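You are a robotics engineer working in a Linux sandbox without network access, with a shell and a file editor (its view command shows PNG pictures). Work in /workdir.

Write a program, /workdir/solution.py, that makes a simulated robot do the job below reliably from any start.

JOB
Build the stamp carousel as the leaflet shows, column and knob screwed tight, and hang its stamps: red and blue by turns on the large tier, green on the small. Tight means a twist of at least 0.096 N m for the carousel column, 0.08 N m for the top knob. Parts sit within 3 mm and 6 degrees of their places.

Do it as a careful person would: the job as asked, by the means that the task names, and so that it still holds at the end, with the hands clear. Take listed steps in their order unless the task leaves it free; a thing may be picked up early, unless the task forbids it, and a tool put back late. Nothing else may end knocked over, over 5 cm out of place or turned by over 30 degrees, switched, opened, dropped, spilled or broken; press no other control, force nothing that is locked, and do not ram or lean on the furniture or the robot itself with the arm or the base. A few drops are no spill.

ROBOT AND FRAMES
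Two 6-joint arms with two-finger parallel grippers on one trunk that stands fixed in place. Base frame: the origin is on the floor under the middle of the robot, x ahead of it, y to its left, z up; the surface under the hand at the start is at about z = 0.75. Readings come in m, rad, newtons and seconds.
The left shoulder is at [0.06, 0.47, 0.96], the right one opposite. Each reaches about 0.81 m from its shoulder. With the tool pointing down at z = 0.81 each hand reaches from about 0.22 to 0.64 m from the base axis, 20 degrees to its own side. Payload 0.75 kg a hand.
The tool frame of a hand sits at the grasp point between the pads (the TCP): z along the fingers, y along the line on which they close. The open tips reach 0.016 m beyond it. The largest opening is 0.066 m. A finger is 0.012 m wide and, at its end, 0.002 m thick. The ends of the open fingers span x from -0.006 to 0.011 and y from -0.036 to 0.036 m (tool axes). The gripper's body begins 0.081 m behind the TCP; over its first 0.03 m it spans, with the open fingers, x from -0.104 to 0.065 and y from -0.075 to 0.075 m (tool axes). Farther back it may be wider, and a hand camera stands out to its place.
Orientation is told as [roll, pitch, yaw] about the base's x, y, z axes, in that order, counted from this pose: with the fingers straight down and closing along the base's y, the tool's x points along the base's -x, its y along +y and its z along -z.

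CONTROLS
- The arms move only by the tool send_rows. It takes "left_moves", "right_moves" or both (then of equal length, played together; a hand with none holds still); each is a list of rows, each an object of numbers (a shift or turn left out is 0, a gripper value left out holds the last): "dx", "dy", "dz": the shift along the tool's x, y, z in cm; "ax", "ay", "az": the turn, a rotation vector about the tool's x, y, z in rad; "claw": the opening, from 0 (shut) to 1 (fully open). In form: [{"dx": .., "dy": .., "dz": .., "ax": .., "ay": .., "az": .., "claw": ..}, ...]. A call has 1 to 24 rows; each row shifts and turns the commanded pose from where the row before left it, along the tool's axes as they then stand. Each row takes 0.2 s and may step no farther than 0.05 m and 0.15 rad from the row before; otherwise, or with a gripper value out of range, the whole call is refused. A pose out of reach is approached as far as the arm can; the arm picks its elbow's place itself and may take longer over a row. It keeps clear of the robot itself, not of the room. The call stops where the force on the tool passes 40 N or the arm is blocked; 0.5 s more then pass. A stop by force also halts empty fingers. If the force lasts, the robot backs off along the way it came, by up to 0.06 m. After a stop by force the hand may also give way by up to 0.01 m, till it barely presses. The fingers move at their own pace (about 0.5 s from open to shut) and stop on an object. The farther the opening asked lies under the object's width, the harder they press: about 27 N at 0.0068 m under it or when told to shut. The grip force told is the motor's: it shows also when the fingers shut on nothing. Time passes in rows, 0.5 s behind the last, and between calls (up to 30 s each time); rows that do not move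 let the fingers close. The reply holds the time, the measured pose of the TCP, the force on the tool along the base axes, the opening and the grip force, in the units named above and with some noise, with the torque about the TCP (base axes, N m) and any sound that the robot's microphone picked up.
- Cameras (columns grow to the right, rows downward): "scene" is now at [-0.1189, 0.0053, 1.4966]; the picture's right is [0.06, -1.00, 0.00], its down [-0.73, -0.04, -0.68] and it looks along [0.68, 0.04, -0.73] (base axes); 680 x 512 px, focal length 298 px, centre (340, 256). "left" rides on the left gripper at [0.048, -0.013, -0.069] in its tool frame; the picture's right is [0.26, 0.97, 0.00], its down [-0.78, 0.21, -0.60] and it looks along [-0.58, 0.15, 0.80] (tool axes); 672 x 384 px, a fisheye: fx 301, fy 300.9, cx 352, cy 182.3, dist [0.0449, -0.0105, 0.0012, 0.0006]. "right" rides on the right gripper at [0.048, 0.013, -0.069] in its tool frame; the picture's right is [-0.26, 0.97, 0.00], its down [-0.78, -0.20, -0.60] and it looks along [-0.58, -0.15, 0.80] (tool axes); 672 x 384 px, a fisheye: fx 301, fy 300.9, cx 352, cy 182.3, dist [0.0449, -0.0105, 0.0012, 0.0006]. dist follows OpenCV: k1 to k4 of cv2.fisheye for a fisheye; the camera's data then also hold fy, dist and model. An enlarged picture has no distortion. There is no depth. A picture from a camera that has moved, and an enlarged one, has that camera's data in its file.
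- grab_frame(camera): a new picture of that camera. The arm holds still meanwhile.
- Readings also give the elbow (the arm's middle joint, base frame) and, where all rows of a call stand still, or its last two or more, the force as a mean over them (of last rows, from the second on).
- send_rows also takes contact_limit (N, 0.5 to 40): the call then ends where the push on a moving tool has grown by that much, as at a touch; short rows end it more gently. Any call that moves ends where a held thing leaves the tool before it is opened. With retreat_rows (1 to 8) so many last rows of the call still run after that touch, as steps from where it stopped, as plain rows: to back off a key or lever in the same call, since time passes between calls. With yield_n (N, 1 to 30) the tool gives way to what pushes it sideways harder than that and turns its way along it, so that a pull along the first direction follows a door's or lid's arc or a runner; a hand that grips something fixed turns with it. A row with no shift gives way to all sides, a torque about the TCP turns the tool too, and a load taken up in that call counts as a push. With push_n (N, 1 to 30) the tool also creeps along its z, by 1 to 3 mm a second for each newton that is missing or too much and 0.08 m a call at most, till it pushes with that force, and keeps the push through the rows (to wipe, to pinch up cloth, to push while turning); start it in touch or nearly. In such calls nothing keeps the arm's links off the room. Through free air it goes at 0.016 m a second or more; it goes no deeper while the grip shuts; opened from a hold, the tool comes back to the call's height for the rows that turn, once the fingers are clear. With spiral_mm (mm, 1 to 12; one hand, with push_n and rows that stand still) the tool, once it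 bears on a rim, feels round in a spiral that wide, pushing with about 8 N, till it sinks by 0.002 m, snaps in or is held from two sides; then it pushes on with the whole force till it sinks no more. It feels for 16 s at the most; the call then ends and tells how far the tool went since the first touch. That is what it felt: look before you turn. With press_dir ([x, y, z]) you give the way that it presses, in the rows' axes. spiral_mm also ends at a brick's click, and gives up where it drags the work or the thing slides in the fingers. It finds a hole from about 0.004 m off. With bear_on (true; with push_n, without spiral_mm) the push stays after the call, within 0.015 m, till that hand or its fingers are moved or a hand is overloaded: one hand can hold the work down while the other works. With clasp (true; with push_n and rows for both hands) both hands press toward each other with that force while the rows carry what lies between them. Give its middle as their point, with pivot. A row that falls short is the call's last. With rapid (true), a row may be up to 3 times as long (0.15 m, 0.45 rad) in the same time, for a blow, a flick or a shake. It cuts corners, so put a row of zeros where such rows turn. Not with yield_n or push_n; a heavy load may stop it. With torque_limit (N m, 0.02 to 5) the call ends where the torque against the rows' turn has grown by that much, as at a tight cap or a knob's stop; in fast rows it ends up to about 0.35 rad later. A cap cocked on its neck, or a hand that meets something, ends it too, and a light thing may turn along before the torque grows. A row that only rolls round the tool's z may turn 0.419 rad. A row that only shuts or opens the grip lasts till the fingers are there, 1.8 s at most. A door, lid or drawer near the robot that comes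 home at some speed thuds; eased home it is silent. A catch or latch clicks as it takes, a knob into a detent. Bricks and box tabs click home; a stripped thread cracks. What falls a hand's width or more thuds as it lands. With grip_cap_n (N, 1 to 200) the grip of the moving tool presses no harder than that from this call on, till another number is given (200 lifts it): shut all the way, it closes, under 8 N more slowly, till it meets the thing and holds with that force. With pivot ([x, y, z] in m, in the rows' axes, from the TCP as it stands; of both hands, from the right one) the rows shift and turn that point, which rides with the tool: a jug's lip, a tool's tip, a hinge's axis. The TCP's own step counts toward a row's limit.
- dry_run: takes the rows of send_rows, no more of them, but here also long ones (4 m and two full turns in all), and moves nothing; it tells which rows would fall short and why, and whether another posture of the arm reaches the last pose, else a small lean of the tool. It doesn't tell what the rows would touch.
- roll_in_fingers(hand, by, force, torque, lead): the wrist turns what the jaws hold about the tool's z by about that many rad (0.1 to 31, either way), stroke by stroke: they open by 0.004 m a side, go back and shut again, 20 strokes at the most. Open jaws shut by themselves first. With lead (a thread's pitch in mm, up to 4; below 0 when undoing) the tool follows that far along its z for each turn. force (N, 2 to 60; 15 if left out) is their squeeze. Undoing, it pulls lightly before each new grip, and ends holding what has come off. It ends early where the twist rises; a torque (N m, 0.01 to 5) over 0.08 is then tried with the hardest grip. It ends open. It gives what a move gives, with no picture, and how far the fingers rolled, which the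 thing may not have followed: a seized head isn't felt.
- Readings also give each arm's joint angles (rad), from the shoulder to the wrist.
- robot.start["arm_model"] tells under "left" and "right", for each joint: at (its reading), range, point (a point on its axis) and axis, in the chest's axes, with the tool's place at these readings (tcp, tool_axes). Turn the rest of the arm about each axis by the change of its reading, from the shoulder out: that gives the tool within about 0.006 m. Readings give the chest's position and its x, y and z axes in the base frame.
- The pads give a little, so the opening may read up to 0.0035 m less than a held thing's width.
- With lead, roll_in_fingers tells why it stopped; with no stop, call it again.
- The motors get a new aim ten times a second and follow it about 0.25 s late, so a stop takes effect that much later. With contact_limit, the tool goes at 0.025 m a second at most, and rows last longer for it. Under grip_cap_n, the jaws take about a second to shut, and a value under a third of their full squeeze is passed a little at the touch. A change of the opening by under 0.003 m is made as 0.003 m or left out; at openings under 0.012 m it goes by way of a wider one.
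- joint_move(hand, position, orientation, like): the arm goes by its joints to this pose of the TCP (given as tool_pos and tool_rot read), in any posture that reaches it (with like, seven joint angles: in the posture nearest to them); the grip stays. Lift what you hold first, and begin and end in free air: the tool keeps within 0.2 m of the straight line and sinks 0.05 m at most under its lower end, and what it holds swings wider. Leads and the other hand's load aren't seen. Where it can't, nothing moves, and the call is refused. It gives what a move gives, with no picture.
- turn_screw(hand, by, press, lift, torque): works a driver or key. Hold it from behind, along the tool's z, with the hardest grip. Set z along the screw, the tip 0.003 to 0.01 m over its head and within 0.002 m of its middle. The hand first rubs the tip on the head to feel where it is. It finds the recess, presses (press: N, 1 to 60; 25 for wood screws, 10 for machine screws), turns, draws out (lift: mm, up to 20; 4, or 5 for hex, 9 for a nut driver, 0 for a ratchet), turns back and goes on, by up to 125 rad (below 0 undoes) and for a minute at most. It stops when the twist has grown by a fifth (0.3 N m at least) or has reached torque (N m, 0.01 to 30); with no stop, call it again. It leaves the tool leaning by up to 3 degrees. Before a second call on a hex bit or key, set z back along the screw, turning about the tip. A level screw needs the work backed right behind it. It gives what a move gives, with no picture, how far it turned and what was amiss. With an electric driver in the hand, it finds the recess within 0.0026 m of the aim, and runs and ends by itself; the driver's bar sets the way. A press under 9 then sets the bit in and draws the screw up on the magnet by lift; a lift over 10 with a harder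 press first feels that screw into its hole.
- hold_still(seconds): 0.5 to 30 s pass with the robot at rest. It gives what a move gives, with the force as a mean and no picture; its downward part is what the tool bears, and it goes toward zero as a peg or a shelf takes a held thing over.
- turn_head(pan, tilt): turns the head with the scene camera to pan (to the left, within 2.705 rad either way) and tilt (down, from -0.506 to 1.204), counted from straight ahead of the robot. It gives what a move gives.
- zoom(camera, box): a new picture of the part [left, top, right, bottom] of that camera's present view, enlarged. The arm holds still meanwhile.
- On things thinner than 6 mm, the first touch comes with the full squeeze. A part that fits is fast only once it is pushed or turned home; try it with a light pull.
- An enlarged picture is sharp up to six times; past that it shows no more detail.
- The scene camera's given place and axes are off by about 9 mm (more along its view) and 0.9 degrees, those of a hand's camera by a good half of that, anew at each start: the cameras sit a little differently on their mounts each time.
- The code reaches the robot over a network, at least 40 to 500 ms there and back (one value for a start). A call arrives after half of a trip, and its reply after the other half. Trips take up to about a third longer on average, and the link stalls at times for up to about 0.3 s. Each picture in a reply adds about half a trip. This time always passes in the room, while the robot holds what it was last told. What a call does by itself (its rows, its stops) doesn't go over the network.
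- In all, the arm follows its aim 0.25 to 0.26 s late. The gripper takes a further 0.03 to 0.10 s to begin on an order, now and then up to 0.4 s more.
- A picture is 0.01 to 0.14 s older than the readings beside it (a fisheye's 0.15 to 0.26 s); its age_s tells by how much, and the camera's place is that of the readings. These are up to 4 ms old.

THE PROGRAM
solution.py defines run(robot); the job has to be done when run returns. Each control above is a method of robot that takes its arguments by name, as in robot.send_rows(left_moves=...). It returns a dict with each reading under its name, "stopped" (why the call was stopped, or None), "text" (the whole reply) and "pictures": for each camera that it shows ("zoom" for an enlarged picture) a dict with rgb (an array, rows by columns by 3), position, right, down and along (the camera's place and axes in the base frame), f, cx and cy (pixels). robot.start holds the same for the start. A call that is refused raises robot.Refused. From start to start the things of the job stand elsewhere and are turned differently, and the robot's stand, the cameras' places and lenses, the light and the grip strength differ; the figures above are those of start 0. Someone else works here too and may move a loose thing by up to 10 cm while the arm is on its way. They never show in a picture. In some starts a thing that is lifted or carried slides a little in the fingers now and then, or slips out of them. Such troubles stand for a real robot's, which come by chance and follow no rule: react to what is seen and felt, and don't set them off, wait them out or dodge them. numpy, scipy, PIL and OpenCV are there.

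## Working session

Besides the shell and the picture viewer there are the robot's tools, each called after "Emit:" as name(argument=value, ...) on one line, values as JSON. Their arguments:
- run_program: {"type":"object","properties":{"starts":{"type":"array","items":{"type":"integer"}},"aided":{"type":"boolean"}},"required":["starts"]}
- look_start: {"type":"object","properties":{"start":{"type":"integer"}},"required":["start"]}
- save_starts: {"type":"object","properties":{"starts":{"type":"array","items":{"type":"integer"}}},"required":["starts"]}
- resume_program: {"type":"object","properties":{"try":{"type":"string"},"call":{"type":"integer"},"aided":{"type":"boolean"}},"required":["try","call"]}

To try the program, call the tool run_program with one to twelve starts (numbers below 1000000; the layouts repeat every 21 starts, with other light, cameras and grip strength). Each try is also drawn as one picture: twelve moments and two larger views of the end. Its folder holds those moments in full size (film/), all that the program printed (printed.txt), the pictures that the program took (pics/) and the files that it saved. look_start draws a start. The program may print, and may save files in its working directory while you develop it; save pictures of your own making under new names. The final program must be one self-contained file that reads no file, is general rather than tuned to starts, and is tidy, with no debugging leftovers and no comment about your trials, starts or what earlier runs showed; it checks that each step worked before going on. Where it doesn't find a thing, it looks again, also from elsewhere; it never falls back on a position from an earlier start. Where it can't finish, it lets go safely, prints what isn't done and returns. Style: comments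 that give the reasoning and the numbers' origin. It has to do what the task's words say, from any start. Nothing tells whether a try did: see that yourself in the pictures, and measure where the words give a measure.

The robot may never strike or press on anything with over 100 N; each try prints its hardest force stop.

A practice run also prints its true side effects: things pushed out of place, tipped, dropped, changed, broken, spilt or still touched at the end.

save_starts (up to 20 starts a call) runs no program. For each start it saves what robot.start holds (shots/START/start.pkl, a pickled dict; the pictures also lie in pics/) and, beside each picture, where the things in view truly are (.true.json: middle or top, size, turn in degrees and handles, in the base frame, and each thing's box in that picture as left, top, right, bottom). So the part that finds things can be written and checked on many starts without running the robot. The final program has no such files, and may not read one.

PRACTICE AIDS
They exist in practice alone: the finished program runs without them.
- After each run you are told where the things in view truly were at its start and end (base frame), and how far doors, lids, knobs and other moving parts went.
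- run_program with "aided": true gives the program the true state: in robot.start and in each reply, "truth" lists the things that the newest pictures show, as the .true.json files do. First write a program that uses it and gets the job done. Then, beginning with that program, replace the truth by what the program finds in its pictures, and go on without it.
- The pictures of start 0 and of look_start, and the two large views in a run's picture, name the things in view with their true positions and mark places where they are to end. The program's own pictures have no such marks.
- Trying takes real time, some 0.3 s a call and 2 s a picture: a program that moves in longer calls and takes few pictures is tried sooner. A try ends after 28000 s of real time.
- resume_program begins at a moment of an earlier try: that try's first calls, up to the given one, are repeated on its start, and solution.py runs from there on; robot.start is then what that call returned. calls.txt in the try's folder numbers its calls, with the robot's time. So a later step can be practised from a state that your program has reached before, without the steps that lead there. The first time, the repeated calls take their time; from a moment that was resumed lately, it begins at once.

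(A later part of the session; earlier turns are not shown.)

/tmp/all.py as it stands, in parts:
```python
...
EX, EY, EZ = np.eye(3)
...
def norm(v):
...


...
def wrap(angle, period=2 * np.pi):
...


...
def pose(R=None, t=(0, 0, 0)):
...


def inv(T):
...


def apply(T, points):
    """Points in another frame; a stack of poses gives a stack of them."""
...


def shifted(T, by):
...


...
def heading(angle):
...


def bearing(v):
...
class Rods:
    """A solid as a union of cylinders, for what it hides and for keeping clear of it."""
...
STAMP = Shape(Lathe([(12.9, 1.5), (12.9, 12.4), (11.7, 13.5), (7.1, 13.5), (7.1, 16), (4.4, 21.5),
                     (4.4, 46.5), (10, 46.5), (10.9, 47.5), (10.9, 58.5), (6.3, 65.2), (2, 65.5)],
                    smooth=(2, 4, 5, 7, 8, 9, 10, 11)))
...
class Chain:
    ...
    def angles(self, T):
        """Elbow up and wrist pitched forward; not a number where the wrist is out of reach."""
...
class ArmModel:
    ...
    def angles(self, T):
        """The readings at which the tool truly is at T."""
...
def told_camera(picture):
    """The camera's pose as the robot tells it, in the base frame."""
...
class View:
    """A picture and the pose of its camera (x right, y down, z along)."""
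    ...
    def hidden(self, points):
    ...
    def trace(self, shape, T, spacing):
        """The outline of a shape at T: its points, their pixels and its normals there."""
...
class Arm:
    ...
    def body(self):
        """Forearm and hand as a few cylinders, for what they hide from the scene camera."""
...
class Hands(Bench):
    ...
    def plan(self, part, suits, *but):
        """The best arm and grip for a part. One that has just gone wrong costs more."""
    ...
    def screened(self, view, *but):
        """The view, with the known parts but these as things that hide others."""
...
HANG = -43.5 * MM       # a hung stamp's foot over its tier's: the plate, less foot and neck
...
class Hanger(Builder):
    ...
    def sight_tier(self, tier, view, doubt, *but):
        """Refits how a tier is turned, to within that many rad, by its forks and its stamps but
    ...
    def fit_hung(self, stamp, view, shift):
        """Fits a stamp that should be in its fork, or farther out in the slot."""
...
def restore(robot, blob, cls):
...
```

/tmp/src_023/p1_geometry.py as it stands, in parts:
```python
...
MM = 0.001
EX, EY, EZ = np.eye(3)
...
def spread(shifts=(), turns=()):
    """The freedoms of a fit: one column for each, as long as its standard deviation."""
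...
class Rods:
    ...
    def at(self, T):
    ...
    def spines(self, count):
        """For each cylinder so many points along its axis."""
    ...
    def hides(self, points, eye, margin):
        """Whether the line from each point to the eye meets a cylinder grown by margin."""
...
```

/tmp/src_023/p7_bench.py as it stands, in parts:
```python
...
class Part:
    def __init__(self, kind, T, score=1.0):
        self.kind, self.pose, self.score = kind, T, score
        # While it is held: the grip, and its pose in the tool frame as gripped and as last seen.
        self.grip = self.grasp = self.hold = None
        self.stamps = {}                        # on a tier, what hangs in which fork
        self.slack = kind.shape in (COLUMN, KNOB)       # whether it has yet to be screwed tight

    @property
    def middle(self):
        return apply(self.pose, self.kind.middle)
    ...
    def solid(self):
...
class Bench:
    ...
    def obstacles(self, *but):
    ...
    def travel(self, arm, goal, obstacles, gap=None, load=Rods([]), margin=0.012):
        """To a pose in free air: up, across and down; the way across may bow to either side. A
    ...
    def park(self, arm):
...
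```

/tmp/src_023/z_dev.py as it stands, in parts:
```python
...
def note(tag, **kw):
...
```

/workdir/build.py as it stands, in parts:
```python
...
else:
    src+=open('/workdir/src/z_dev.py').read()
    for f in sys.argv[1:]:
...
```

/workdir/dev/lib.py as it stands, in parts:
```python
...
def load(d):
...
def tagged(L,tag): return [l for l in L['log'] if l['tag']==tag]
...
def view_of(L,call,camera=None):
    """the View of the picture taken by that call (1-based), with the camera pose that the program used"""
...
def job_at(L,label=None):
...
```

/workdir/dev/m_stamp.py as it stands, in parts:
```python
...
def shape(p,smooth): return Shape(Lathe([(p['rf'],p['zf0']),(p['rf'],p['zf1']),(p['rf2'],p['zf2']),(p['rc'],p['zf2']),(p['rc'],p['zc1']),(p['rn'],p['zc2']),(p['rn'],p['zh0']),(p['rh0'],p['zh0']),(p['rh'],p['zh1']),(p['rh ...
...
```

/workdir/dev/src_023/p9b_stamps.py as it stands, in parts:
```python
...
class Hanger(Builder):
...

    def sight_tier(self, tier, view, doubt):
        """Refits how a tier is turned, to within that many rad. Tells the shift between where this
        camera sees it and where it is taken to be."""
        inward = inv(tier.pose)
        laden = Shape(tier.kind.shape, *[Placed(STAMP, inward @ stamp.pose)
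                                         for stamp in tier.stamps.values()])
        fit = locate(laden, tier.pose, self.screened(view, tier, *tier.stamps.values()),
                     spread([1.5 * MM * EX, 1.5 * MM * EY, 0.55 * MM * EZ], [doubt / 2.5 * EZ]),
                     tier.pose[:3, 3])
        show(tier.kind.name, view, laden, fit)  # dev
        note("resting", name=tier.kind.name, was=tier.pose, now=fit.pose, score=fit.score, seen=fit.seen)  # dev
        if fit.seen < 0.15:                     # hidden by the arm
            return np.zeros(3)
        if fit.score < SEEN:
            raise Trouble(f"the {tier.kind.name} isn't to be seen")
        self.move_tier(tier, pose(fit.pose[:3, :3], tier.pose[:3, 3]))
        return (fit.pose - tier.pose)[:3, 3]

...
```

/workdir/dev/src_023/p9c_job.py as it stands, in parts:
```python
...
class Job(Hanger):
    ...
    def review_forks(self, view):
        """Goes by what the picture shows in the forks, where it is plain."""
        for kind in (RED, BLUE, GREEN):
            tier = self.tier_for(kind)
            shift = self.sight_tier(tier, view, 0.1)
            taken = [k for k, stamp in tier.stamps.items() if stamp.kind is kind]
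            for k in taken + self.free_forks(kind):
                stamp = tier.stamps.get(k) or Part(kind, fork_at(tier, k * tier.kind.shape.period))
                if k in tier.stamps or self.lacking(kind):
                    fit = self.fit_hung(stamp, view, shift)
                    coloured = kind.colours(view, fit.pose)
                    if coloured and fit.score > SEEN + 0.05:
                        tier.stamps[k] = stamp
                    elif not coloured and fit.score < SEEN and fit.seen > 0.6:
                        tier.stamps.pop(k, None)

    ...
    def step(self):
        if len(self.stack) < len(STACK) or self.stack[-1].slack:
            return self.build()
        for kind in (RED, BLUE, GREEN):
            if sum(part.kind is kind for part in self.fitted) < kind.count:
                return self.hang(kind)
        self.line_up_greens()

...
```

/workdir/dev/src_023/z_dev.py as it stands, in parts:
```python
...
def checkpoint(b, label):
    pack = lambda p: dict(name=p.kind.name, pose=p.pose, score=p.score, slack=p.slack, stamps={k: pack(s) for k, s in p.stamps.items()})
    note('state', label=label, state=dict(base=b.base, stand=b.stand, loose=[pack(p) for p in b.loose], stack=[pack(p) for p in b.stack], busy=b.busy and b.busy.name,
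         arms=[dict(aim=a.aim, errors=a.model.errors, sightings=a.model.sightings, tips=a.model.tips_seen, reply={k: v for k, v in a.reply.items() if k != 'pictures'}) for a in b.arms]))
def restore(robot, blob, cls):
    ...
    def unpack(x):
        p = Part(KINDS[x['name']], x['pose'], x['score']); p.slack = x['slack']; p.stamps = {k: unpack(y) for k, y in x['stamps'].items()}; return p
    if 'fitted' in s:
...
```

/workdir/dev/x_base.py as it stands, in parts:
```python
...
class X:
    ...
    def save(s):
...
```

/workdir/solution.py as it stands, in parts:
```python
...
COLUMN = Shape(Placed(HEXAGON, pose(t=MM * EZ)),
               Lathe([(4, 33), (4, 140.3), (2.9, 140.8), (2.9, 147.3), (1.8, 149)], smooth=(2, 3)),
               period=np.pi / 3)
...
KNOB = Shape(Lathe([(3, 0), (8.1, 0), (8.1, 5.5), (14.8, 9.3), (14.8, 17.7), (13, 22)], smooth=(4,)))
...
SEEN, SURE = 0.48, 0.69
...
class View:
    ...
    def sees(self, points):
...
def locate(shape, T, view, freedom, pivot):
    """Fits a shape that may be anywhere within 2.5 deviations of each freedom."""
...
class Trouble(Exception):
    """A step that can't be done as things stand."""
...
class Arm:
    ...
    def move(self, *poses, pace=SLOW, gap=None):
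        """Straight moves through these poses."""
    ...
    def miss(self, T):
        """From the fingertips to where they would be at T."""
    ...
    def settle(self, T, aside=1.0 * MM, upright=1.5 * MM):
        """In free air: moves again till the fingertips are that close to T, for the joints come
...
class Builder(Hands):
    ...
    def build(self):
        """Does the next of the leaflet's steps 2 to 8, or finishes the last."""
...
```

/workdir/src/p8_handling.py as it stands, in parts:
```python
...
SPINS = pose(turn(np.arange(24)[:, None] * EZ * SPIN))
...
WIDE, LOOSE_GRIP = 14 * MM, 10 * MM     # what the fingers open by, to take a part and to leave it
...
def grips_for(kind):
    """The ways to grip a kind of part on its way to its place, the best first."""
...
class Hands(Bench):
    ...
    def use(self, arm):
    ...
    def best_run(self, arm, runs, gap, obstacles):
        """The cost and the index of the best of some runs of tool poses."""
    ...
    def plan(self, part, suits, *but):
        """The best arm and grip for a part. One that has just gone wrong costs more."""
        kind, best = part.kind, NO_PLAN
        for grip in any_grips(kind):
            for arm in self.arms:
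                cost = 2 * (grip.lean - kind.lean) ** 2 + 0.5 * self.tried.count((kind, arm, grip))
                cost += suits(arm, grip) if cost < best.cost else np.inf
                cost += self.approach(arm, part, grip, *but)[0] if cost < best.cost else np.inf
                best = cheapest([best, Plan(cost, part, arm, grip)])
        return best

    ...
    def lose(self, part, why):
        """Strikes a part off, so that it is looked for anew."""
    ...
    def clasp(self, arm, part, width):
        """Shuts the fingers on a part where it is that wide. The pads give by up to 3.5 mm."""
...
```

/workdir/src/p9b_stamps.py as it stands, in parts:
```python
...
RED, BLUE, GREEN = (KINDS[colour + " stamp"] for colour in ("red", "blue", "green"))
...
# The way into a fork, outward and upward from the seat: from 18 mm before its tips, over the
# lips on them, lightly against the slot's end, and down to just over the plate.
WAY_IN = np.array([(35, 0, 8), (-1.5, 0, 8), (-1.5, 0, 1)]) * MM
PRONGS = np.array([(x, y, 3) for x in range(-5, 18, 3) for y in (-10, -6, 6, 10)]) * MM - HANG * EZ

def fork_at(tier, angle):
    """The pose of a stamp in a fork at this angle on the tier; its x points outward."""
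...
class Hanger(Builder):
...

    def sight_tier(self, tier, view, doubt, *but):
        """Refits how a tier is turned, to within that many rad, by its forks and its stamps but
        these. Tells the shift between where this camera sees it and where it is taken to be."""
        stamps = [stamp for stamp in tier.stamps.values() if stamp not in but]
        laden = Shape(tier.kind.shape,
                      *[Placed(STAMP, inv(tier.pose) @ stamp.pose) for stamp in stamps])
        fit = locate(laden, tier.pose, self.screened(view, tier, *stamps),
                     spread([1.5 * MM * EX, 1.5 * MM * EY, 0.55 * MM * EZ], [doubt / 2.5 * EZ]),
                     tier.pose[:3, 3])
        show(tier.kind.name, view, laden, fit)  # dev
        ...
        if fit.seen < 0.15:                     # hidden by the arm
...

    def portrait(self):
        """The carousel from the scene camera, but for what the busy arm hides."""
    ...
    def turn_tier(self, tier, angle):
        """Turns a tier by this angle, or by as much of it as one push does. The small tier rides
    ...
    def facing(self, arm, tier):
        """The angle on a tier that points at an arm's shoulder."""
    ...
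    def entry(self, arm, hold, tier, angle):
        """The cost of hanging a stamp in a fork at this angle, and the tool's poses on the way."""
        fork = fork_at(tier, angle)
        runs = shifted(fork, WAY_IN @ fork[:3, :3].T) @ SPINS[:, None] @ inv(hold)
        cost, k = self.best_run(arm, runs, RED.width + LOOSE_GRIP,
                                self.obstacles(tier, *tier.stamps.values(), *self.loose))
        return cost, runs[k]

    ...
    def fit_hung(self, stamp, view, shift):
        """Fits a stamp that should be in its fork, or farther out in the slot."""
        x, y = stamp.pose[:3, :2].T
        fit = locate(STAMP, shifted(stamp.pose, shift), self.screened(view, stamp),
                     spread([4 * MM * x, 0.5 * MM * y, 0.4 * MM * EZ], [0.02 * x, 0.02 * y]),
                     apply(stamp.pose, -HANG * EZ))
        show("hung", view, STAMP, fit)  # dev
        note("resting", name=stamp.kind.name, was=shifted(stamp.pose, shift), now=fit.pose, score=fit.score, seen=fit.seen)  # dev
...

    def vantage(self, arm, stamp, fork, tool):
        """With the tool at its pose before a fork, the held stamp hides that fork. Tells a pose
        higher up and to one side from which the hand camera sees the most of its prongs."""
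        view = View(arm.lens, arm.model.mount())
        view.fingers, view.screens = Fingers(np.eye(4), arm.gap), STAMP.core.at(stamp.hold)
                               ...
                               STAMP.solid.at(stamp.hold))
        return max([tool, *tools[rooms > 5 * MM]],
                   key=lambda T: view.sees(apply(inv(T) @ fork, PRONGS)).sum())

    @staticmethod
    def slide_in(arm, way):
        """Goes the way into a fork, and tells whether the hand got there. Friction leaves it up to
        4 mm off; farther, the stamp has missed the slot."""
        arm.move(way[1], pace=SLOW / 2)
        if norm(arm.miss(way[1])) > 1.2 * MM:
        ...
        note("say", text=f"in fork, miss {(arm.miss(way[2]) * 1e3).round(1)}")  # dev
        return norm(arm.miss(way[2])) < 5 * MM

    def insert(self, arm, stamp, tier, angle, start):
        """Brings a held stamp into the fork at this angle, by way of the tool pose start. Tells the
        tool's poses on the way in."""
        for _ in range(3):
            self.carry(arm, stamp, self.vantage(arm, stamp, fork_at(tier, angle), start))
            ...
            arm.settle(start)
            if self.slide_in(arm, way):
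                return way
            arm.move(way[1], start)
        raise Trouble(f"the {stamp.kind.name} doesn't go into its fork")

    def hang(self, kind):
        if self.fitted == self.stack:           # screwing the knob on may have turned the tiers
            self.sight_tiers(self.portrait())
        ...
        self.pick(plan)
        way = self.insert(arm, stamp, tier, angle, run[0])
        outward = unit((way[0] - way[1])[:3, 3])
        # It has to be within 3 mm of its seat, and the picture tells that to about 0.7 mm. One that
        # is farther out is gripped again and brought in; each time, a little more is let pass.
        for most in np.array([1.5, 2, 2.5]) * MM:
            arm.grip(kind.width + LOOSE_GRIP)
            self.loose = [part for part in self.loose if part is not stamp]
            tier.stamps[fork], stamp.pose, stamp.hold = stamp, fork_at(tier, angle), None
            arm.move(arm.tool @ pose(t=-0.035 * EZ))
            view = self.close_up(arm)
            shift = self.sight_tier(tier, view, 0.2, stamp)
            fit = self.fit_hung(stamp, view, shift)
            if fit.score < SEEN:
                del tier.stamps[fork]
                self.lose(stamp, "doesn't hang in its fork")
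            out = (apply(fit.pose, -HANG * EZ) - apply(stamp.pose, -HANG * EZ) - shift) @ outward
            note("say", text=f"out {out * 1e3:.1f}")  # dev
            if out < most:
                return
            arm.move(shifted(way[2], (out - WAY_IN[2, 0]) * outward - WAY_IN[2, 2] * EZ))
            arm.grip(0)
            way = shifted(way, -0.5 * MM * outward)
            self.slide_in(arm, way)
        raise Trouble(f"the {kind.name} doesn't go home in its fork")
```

```bash
cd /workdir && cat > dev/b_vis.py <<'E'
exec(open('/workdir/dev/lib.py').read())
rows=[]
for run in sorted(glob.glob('runs/026_start*')):
    L=load(run); log=L['log']
    for i,l in enumerate(log):
        if l['tag']=='plan': plan=l
        if l['tag']=='say' and l['text'].startswith('fork '): fork=int(l['text'].split()[1])
        if l['tag']=='state' and log[i-1]['tag']=='say' and log[i-1]['text'].startswith('out '):
            class R: pass
            b=restore(R(),copy.deepcopy(dict(start=L['start'],state=l['state'])),Job); arm=b.busy
            g=plan['name'].startswith('green'); st=b.stack[4 if g else 2].stamps[fork]
            T0=arm.tool; q0=arm.q; out=st.pose[:3,0]; r=[]
            v=View(dict(b.lens,f=1500,cx=340,cy=256),b.base@told_camera(b.lens)); b.screened(v,st)
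            P=v.trace(STAMP,st.pose,3)[0]
            for by in (0*EZ,-.035*T0[:3,2],-.075*T0[:3,2],.04*out,.08*out,.04*heading(bearing(out)+arm.side*-1.2),.08*heading(bearing(out)+arm.side*-1.2)):
                arm.q=arm.model.angles(shifted(T0,by)); v.fingers=arm.body(); r.append(1-v.hidden(P).mean())
            v.fingers=Rods([]); r.append(1-v.hidden(P).mean())
            rows.append([g,arm.side,np.degrees(bearing(out)),np.degrees(np.arctan2(-plan['hold'][0,2],-plan['hold'][2,2]))]+r)
A=np.array(rows,float); print(len(A)); print('share >0.7',(A[:,4:]>.7).mean(0)); print('>0.5',(A[:,4:]>.5).mean(0))
for g in (0,1):
  for s in (1,-1):
    m=(A[:,0]==g)&(A[:,1]==s); print(g,s,m.sum(),(A[m,4:]>.7).mean(0),np.percentile(A[m,2],[5,50,95]))
E
python3 dev/b_vis.py
```

```text
138
share >0.7 [0.47 0.8  0.89 0.72 0.88 0.94 1.   1.  ]
>0.5 [0.6  0.82 0.93 0.75 0.91 0.95 1.   1.  ]
0 1 13 [0.46 0.54 0.62 0.46 0.62 0.62 1.   1.  ] [104.27 146.48 154.39]
0 -1 82 [0.34 0.77 0.9  0.76 0.93 0.98 1.   1.  ] [-160.44 -120.12 -107.64]
1 1 21 [0.86 0.95 0.95 0.81 0.9  1.   1.   1.  ] [-165.8   135.77  148.79]
1 -1 22 [0.59 0.95 0.95 0.68 0.86 0.95 1.   1.  ] [-168.8  -123.21  -77.68]
```

```bash
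cd /workdir && cat > dev/b_gauge.py <<'E'
exec(open('/workdir/dev/lib.py').read())
import io,contextlib
with contextlib.redirect_stdout(io.StringIO()): import t026,t023
show=note=lambda *a,**k:None
run=sys.argv[1]; D={'023':t023.D,'026':t026.D}[run]; ROWS=[]
for s,(c,P,*_) in D.items():
    L=load(f'{run}_start{s}'); S=tagged(L,'state')[-1]; b=job_at(L,S['label'])
    P=np.array(P)*1e3; c=np.array(c)*1e3; R=np.r_[[70]*8,[44]*(len(P)-8)]
    for _ in range(5):
        d=P-c; r=np.linalg.norm(d,axis=1); e=r-R; w=1/(1+(e/1.)**2)
        c=c+np.linalg.lstsq(d/r[:,None]*w[:,None],e*w,rcond=None)[0]
    ang=np.arctan2(d[:,1],d[:,0]); v=view_of(L,S['call'])
    for g,tier in enumerate((b.stack[2],b.stack[4])):
        for k,st in tier.stamps.items():
            a=bearing(inv(b.base)[:3,:3]@st.pose[:3,0]); j=np.argmin(np.abs(wrap(ang-a))+10*((R<50)!=g))
            if abs(wrap(ang[j]-a))>.3 or abs(a)<.7: continue
            row=[s,g,np.degrees(a),e[j]]
            for but in ((),(st,)):
                sh=b.sight_tier(tier,v,.1,*but); f=b.fit_hung(st,v,sh); x=st.pose[:3,0]
                row+=[(apply(f.pose,-HANG*EZ)-apply(st.pose,-HANG*EZ)-sh)@x*1e3,(apply(f.pose,.033*EZ)-apply(st.pose,.033*EZ)-sh)@x*1e3]
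            ROWS.append(row+[f.score,f.seen])
np.save(f'/tmp/g{run}.npy',np.array(ROWS,float))
E
(python3 dev/b_gauge.py 023 & python3 dev/b_gauge.py 026; wait); python3 - <<'E'
import numpy as np
np.set_printoptions(precision=2,suppress=True,linewidth=200)
A=np.vstack([np.load('/tmp/g023.npy'),np.load('/tmp/g026.npy')])
for lo,hi in ((0,.5),(.5,.7),(.7,.9),(.9,1.1)):
    B=A[(A[:,9]>=lo)&(A[:,9]<hi)]
    if len(B): E=B[:,4:8]-B[:,3:4]; print(lo,hi,len(B),'mean',E.mean(0),'sd',E.std(0),'min',E.min(0),'max',E.max(0),'score min',B[:,8].min())
B=A[A[:,9]>.7]; print(B[(B[:,3]>1.3)|(B[:,4:8].max(1)>1.3)])
E
```

```text
0 0.5 24 mean [-0.91 -0.88  0.53  0.51] sd [2.74 2.72 2.79 2.74] min [-7.2  -7.58 -7.05 -7.47] max [5.75 5.45 9.13 8.8 ] score min 0.4495853299273133
0.7 0.9 23 mean [-0.02 -0.03 -0.05 -0.05] sd [0.38 0.37 0.43 0.43] min [-0.56 -0.54 -0.66 -0.63] max [0.68 0.69 0.74 0.77] score min 0.8627370814402552
0.9 1.1 161 mean [-0.08 -0.05 -0.14 -0.11] sd [0.51 0.49 0.55 0.53] min [-1.28 -1.26 -1.81 -1.83] max [1.34 1.33 1.6  1.6 ] score min 0.8253796517042599
[[   29.       1.     101.11     2.41     1.94     2.       1.98     2.04     0.86     1.  ]
 [   37.       0.     -75.24     1.61     0.33     0.35    -0.2     -0.22     0.93     0.92]
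 [   37.       0.    -120.26     2.04     1.1      1.08     1.34     1.32     0.91     1.  ]
 [   37.       1.     -74.56    -0.28     0.41     0.42     1.31     1.32     0.9      1.  ]
 [   45.       1.     108.61     1.21     1.78     1.76     1.86     1.84     0.9      1.  ]
 [   51.       0.      96.63     0.23     0.31     0.26     1.42     1.37     0.89     0.94]
 [   51.       0.     -83.34     1.19     1.49     1.49     1.53     1.53     0.91     0.89]
 [   54.       0.    -111.47     1.17     1.34     1.37     1.42     1.41     0.93     1.  ]
 [ 4204.       0.     152.83     0.13     1.47     1.42     1.3      1.31     0.91     1.  ]
 [ 4204.       1.     -71.15     1.61     0.55     0.61     0.68     0.73     0.91     1.  ]
 [ 8411.       1.    -166.18     1.55     0.9      0.94     0.95     0.99     0.95     1.  ]
 [10514.       0.     103.89     1.18     1.86     1.84     1.82     1.84     0.91     0.87]
 [10514.       0.    -166.11     3.39     2.6      2.7      2.65     2.75     0.94     1.  ]
 [10514.       0.     148.93     2.21     2.07     2.07     2.09     2.1      0.92     1.  ]
 [14717.       0.     149.21     1.64     1.75     1.74     1.77     1.78     0.88     1.  ]]
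```

```bash
cd /workdir && cp -r src dev/src_026 && python3 - <<'E'
def ed(p,*pairs):
    s=open(p).read()
    for a,b in pairs:
        assert s.count(a)==1,(p,a,s.count(a)); s=s.replace(a,b)
    open(p,'w').write(s)
ed('src/p7_bench.py',
("""        self.slack = kind.shape in (COLUMN, KNOB)       # whether it has yet to be screwed tight
""","""        self.slack = kind.shape in (COLUMN, KNOB)       # whether it has yet to be screwed tight
        # For a hung stamp: how far out in its slot it was last seen, and the tries to push it home.
        self.out, self.tries = 0, 0
"""))
ed('src/p8_handling.py',
("""        \"\"\"The best arm and grip for a part. One that has just gone wrong costs more.\"\"\"
""","""        \"\"\"The best arm and grip for a part. One that has just gone wrong costs a little more, for
        that may be chance, and much more if it does so again.\"\"\"
"""),
("""                cost = 2 * (grip.lean - kind.lean) ** 2 + 0.5 * self.tried.count((kind, arm, grip))
""","""                cost = 2 * (grip.lean - kind.lean) ** 2 + self.tried.count((kind, arm, grip)) ** 3 / 2
"""))
s=open('src/p9b_stamps.py').read()
tail=s[s.index("        way = self.insert(arm, stamp, tier, angle, run[0])"):]
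ed('src/p9b_stamps.py',
("""# lips on them, lightly against the slot's end, and down to just over the plate.
WAY_IN = np.array([(35, 0, 8), (-1.5, 0, 8), (-1.5, 0, 1)]) * MM
""","""# lips on them, 2 mm past the slot's end, which the hand may fall short by, and down to just over
# the plate.
WAY_IN = np.array([(35, 0, 8), (-2.5, 0, 8), (-2.5, 0, 1)]) * MM
"""),
("""    def sight_tier(self, tier, view, doubt, *but):
        \"\"\"Refits how a tier is turned, to within that many rad, by its forks and its stamps but
        these. Tells the shift between where this camera sees it and where it is taken to be.\"\"\"
        stamps = [stamp for stamp in tier.stamps.values() if stamp not in but]
""","""    def sight_tier(self, tier, view, doubt):
        \"\"\"Refits how a tier is turned, to within that many rad, by its forks and its stamps. Tells
        the shift between where this camera sees it and where it is taken to be.\"\"\"
        stamps = tier.stamps.values()
"""),
("""        \"\"\"The cost of hanging a stamp in a fork at this angle, and the tool's poses on the way.\"\"\"
        fork = fork_at(tier, angle)
        runs = shifted(fork, WAY_IN @ fork[:3, :3].T) @ SPINS[:, None] @ inv(hold)
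        cost, k = self.best_run(arm, runs, RED.width + LOOSE_GRIP,
                                self.obstacles(tier, *tier.stamps.values(), *self.loose))
""","""        \"\"\"The cost of hanging a stamp in a fork at this angle, and the tool's poses on the way. By
        then, only stamps still stand about; a hand held level comes down among them.\"\"\"
        fork = fork_at(tier, angle)
        runs = shifted(fork, WAY_IN @ fork[:3, :3].T) @ SPINS[:, None] @ inv(hold)
        gone = [part for part in self.loose if part.kind.shape is not STAMP]
        cost, k = self.best_run(arm, runs, RED.width + LOOSE_GRIP,
                                self.obstacles(tier, *tier.stamps.values(), *gone))
"""),
("""        \"\"\"Fits a stamp that should be in its fork, or farther out in the slot.\"\"\"
        x, y = stamp.pose[:3, :2].T
        fit = locate(STAMP, shifted(stamp.pose, shift), self.screened(view, stamp),
                     spread([4 * MM * x, 0.5 * MM * y, 0.4 * MM * EZ], [0.02 * x, 0.02 * y]),
                     apply(stamp.pose, -HANG * EZ))
""","""        \"\"\"Fits a stamp that should be in its fork and, if it is in plain sight, measures how far out
        in the slot it hangs.\"\"\"
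        x, y = stamp.pose[:3, :2].T
        seat = apply(stamp.pose, -HANG * EZ) + shift
        fit = locate(STAMP, shifted(stamp.pose, shift), self.screened(view, stamp),
                     spread([4 * MM * x, 0.5 * MM * y, 0.4 * MM * EZ], [0.02 * x, 0.02 * y]), seat)
        if fit.seen > 0.7 and fit.score > 0.6:
            stamp.out = (apply(fit.pose, -HANG * EZ) - seat) @ x
"""),
("""        higher up and to one side from which the hand camera sees the most of its prongs.\"\"\"
""","""        higher up and to one side from which the hand camera sees the most of its prongs, with no
        loose stamp before them or before the held one.\"\"\"
"""),
("""        return max([tool, *tools[rooms > 5 * MM]],
                   key=lambda T: view.sees(apply(inv(T) @ fork, PRONGS)).sum())
""","""        prongs, standing = apply(fork, PRONGS), self.obstacles(stamp, *self.fitted)

        def sight(T):
            marks = np.vstack([prongs, *STAMP.solid.at(T @ stamp.hold).spines(8)])
            blocked = standing.hides(marks, apply(T, view.eye), 2 * MM).mean()
            return -round(blocked, 1), view.sees(apply(inv(T), prongs)).sum()

        return max([tool, *tools[rooms > 5 * MM]], key=sight)
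"""),
("""        \"\"\"Goes the way into a fork, and tells whether the hand got there. Friction leaves it up to
        4 mm off; farther, the stamp has missed the slot.\"\"\"
""","""        \"\"\"Goes the way into a fork, and tells whether the hand got there. Friction and the slot's
        end leave it up to 6 mm off; farther, the stamp has missed the slot.\"\"\"
"""),
("norm(arm.miss(way[2])) < 5 * MM","norm(arm.miss(way[2])) < 7 * MM"),
("""        \"\"\"Brings a held stamp into the fork at this angle, by way of the tool pose start. Tells the
        tool's poses on the way in.\"\"\"
""","""        \"\"\"Brings a held stamp into the fork at this angle, by way of the tool pose start.\"\"\"
"""),
("""            if self.slide_in(arm, way):
                return way
""","""            if self.slide_in(arm, way):
                return
"""),
("""    def hang(self, kind):
""","""    def leave(self, arm, tier, fork):
        \"\"\"Lets go of the stamp in a fork. The hand camera looks along the slot, so it is the scene
        camera that checks the stamp, with the arm out of its way.\"\"\"
        stamp = tier.stamps[fork]
        arm.grip(stamp.kind.width + LOOSE_GRIP)
        arm.move(arm.tool @ STAND_OFF)
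        self.park(arm)
        view = self.portrait()
        fit = self.fit_hung(stamp, view, self.sight_tier(tier, view, 0.2))
        note("say", text=f"out {stamp.out * 1e3:.1f} seen {fit.seen:.2f}")  # dev
        if fit.score < SEEN:
            del tier.stamps[fork]
            self.lose(stamp, "doesn't hang in its fork")

    def hang(self, kind):
"""),
(tail,"""        self.insert(arm, stamp, tier, angle, run[0])
        self.loose.remove(stamp)
        tier.stamps[fork], stamp.pose, stamp.hold = stamp, fork_at(tier, angle), None
        self.leave(arm, tier, fork)

    def astray(self):
        \"\"\"The tier and the fork of each stamp that may be over 3 mm from its seat. The picture may
        err by 1.3 mm; with each try, less is allowed for that.\"\"\"
        return [(tier, fork) for tier in self.stack for fork, stamp in tier.stamps.items()
                if stamp.out + 1.3 * MM / (1 + stamp.tries) > 3 * MM]

    def push_home(self, tier, fork):
        \"\"\"Grips a hung stamp again and brings it in by as much as it is out.\"\"\"
        stamp, angle = tier.stamps[fork], fork * tier.kind.shape.period
        stamp.tries += 1
        for _ in range(4):
            cost, run, arm = min([(*self.entry(arm, grip.hold, tier, angle), arm) for arm in self.arms
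                                  for grip in grips_for(stamp.kind)[:7]], key=lambda found: found[0])
            note("say", text=f"pushing home {stamp.kind.name} {fork} out {stamp.out * 1e3:.1f} {arm.name} cost {cost:.2f}")  # dev
            if cost < 1.3:
                break
            self.turn_tier(tier, min((wrap(self.facing(arm, tier) - angle) for arm in self.arms), key=abs))
        else:
            raise Trouble(f"neither hand gets at the {stamp.kind.name} in its fork")
        way = (WAY_IN - stamp.out * EX) @ stamp.pose[:3, :3].T
        grasp = shifted(run[2], -way[2])
        self.use(arm)
        self.travel(arm, grasp @ STAND_OFF, self.obstacles(), gap=stamp.kind.width + LOOSE_GRIP)
        arm.move(grasp)
        arm.settle(grasp)
        self.clasp(arm, stamp, stamp.kind.width)
        self.slide_in(arm, shifted(arm.tool, way))
        stamp.out = 0
        self.leave(arm, tier, fork)
        if (tier, fork) in self.astray():
            raise Trouble(f"the {stamp.kind.name} doesn't go home in its fork")
"""),
("""PRONGS = np""","""STAND_OFF = pose(t=-0.035 * EZ)         # back along the fingers till they are clear of a stamp's head
PRONGS = np"""))
ed('src/p9c_job.py',
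("""        for kind in (RED, BLUE, GREEN):
            steps += [f"hang""","""        steps += [f"push a {tier.stamps[fork].kind.name} home" for tier, fork in self.astray()]
        for kind in (RED, BLUE, GREEN):
            steps += [f"hang"""),
("""            return self.build()
""","""            return self.build()
        if self.astray():
            return self.push_home(*self.astray()[0])
"""))
ed('src/z_dev.py',
("slack=p.slack, stamps=","slack=p.slack, out=p.out, tries=p.tries, stamps="),
("p.slack = x['slack'];","p.slack = x['slack']; p.out, p.tries = x.get('out', 0), x.get('tries', 0);"))
E
sed -n '/^class Rods/,/def hides/p' src/p1_geometry.py; cat dev/fake.py dev/plan_from.py; grep -n "stamp" src/p5_parts.py; python3 build.py final; awk 'length>104' solution.py
```

```text
class Rods:
    """A solid as a union of cylinders, for what it hides and for keeping clear of it."""

    def __init__(self, rows):
        rows = np.array(rows, float).reshape(-1, 7)         # one end, the other end, radius
        self.rows = rows
        self.start, self.radius = rows[:, :3], rows[:, 6]
        self.length = norm(rows[:, 3:6] - self.start)
        self.axis = unit(rows[:, 3:6] - self.start)

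    @staticmethod
    def join(solids):
        return Rods(np.vstack([np.zeros((0, 7))] + [s.rows for s in solids]))

    def at(self, T):
        return Rods(np.c_[apply(T, self.start), apply(T, self.rows[:, 3:6]), self.radius])

    def near(self, points, within):
        """Those cylinders that may come that close to the box round these points."""
        points = points.reshape(-1, 3)
        middles = self.start + self.axis * self.length[:, None] / 2
        gaps = box_distance(middles, (np.nanmin(points, 0), np.nanmax(points, 0)))
        return Rods(self.rows[gaps < self.length / 2 + self.radius + within])

    def corners(self, sides=8):
        """For each cylinder the corners of a prism in it."""
        across = unit(np.cross(self.axis, [0.36, 0.48, 0.8]))[:, None]
        angles = np.arange(sides)[:, None] * 2 * np.pi / sides
        ring = np.cos(angles) * across + np.sin(angles) * np.cross(self.axis[:, None], across)
        ring = ring * self.radius[:, None, None]
        return np.hstack([self.start[:, None] + ring, self.rows[:, None, 3:6] + ring])

    def spines(self, count):
        """For each cylinder so many points along its axis."""
        return np.linspace(self.start, self.rows[:, 3:6], count, axis=1)

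    def _split(self, points):
        offset = points[..., None, :] - self.start
        along = (offset * self.axis).sum(-1)
        return along, offset - along[..., None] * self.axis

    def distance(self, points):
        """From each point to the nearest cylinder; below zero inside."""
        if not len(self.rows):
            return np.ones(points.shape[:-1])
        along = points @ self.axis.T - (self.start * self.axis).sum(1)
        square = ((points ** 2).sum(-1)[..., None] - 2 * points @ self.start.T
                  + (self.start ** 2).sum(1))
        side = np.sqrt(np.maximum(square - along ** 2, 0)) - self.radius
        end = np.abs(along - self.length / 2) - self.length / 2
        outside = np.hypot(np.maximum(side, 0), np.maximum(end, 0))
        return (outside + np.minimum(np.maximum(side, end), 0)).min(-1)

    def hides(self, points, eye, margin):
"""kinematic stand-in: rows are followed exactly, pictures are blank. exec after lib.py"""
class Fake:
    Refused=RuntimeError
    def __init__(s,start,replies=None):
        s.start=start; s.t=0; s.calls=0; s.T={}; s.gap={}; s.width=lambda name:0; s.floor=lambda name,T:T
        for k,n in enumerate(('left','right')):
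            r=replies[k] if replies else start
            s.T[n]=pose(Rotation.from_euler('xyz',r[n+'_tool_rot']).as_matrix()@TOOL_DOWN,r[n+'_tool_pos']); s.gap[n]=r[n+'_finger_gap']
    def reply(s,**more):
        s.calls+=1; r=dict(t=s.t,stopped=None,text='',pictures={})
        for n,T in s.T.items():
            r.update({n+'_tool_pos':T[:3,3].copy(),n+'_tool_rot':Rotation.from_matrix(T[:3,:3]@TOOL_DOWN).as_euler('xyz'),n+'_finger_gap':s.gap[n],n+'_joint angles':[0]*7,n+'_force':[0,0,0],n+'_ft_torque':[0,0,0],n+'_grip_force':0})
        r.update(more); return r
    def send_rows(s,left_moves=None,right_moves=None,**kw):
        for n,rows in (('left',left_moves),('right',right_moves)):
            assert rows is None or 1<=len(rows)<=24
            for r in rows or []:
                d=np.array([r.get(k,0) for k in('dx','dy','dz')])/100; a=np.array([r.get(k,0) for k in('ax','ay','az')])
                assert np.isfinite(d).all() and norm(d)<=.05 and (norm(a)<=.15 or (norm(a[:2])==0 and norm(a)<=.419)),r
                s.T[n]=s.T[n]@pose(turn(a),d); s.t+=.2
                if 'claw' in r: assert 0<=r['claw']<=1; s.gap[n]=max(r['claw']*OPEN,s.width(n) if r['claw']==0 else 0)
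        s.t+=.8; return s.reply()
    def joint_move(s,hand,position,orientation,like=None):
        s.T[hand]=pose(Rotation.from_euler('xyz',orientation).as_matrix()@TOOL_DOWN,position); s.t+=2; return s.reply()
    def hold_still(s,seconds): s.t+=seconds; return s.reply()
def blind():
    global peek,show
    Arm.look=lambda arm: View(arm.lens,arm.model.camera(arm.q))
    Hands.find_resting=Hands.find_held=Builder.sight_stack=lambda *a,**k:None
    peek=show=lambda *a,**k:None
"""stand-in from a run's checkpoint: plan_from.py RUN label [steps]"""
import sys; _a=sys.argv; __name__='x'; exec(open('/workdir/dev/plan_all.py').read())
L=load(_a[1]); s=[s for s in tagged(L,'state') if s['label']==_a[2]][-1]['state']
F=Fake(L['start'],[a['reply'] for a in s['arms']]); b=restore(F,copy.deepcopy(dict(start=L['start'],state=s)),Job)
for a in b.arms: a.aim=a.q
def width(name):
    a=[a for a in b.arms if a.name==name][0]; p=apply(a.tool,PAD)
    return min([(q.solid.distance(p),q.kind.width) for q in b.loose+b.fitted if q.solid.distance(p)<.003],default=(0,0))[1]
F.width=width
for n in range(int(_a[3]) if len(_a)>3 else 1):
    LOG.clear(); t0=time.time(); before=list(b.loose)
    try: b.step(); res='ok'
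    except Trouble as e:
        res=f'TROUBLE {e}'
        for p in before:
            if hasattr(p,'pushed'): p.pose=shifted(p.pose,p.pushed); del p.pushed; b.loose.append(p)
        b.clear_hands()
    print([l['text'] for l in LOG if l['tag']=='say' and l['text'].startswith(('reloc','nudg'))],[(l['name'],round(l['cost'],1)) for l in LOG if l['tag']=='plan'],res,f'cpu {time.time()-t0:.0f}',flush=True)
    if not b.undone(): break
56:def stamp_kind(name, hue):
57:    return Kind(name + " stamp", 4, STAMP, 55.5, 21.2, lean=0.6, tilts=[92.5], hue=np.radians(hue))
64:    stamp_kind("red", 25), stamp_kind("blue", 245), stamp_kind("green", 165),
            self.turn_tier(tier, min((wrap(self.facing(arm, tier) - angle) for arm in self.arms), key=abs))
```

```bash
cd /workdir && ls && ls src dev | head -150 && wc -l src/*.py solution.py
```

```text
build.py
dev
mont.py
pics
runs
shots
show_truth.py
solution.py
src
start0
dev:
b_creep.py
b_gauge.py
b_held.py
b_out.py
b_out2.py
b_pool.py
b_seat.py
b_sleeve.py
b_stock.py
b_survey.py
b_vis.py
common.py
dry.py
ds.py
ed.py
fake.py
kin0.py
lay0.pkl
lay12.pkl
lay14.pkl
lay16.pkl
lay19.pkl
lay2.pkl
lay3.pkl
lay5.pkl
lay7.pkl
lay9.pkl
lib.py
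m_board.py
m_board2.py
m_board3.py
m_finger.py
m_kin.py
m_kin2.py
m_parts.py
m_parts2.py
m_stamp.py
m_tier.py
m_tier2.py
m_tier3.py
mk_layouts.py
plan_all.py
plan_drop.py
plan_from.py
plan_roll.py
q1.py
q2.py
q3.py
q4.py
q5.py
q6.py
q7.py
q8.py
q9.py
r.py
src_023
src_026
stop.py
t023.py
t026.py
t_survey.py
top.py
v0.py
x1.py
x2.py
x3.py
x4.py
x5.py
x6.py
x7.py
x8.py
x9.py
x_base.py

src:
p0_head.py
p1_geometry.py
p2_shapes.py
p3_kinematics.py
p4_vision.py
p5_parts.py
p6_arm.py
p7_bench.py
p8_handling.py
p9_job.py
p9b_stamps.py
p9c_job.py
z_dev.py
     9 src/p0_head.py
   189 src/p1_geometry.py
   192 src/p2_shapes.py
   132 src/p3_kinematics.py
   249 src/p4_vision.py
   115 src/p5_parts.py
   185 src/p6_arm.py
   317 src/p7_bench.py
   426 src/p8_handling.py
   333 src/p9_job.py
   301 src/p9b_stamps.py
   253 src/p9c_job.py
    66 src/z_dev.py
  2647 solution.py
  5414 total
```

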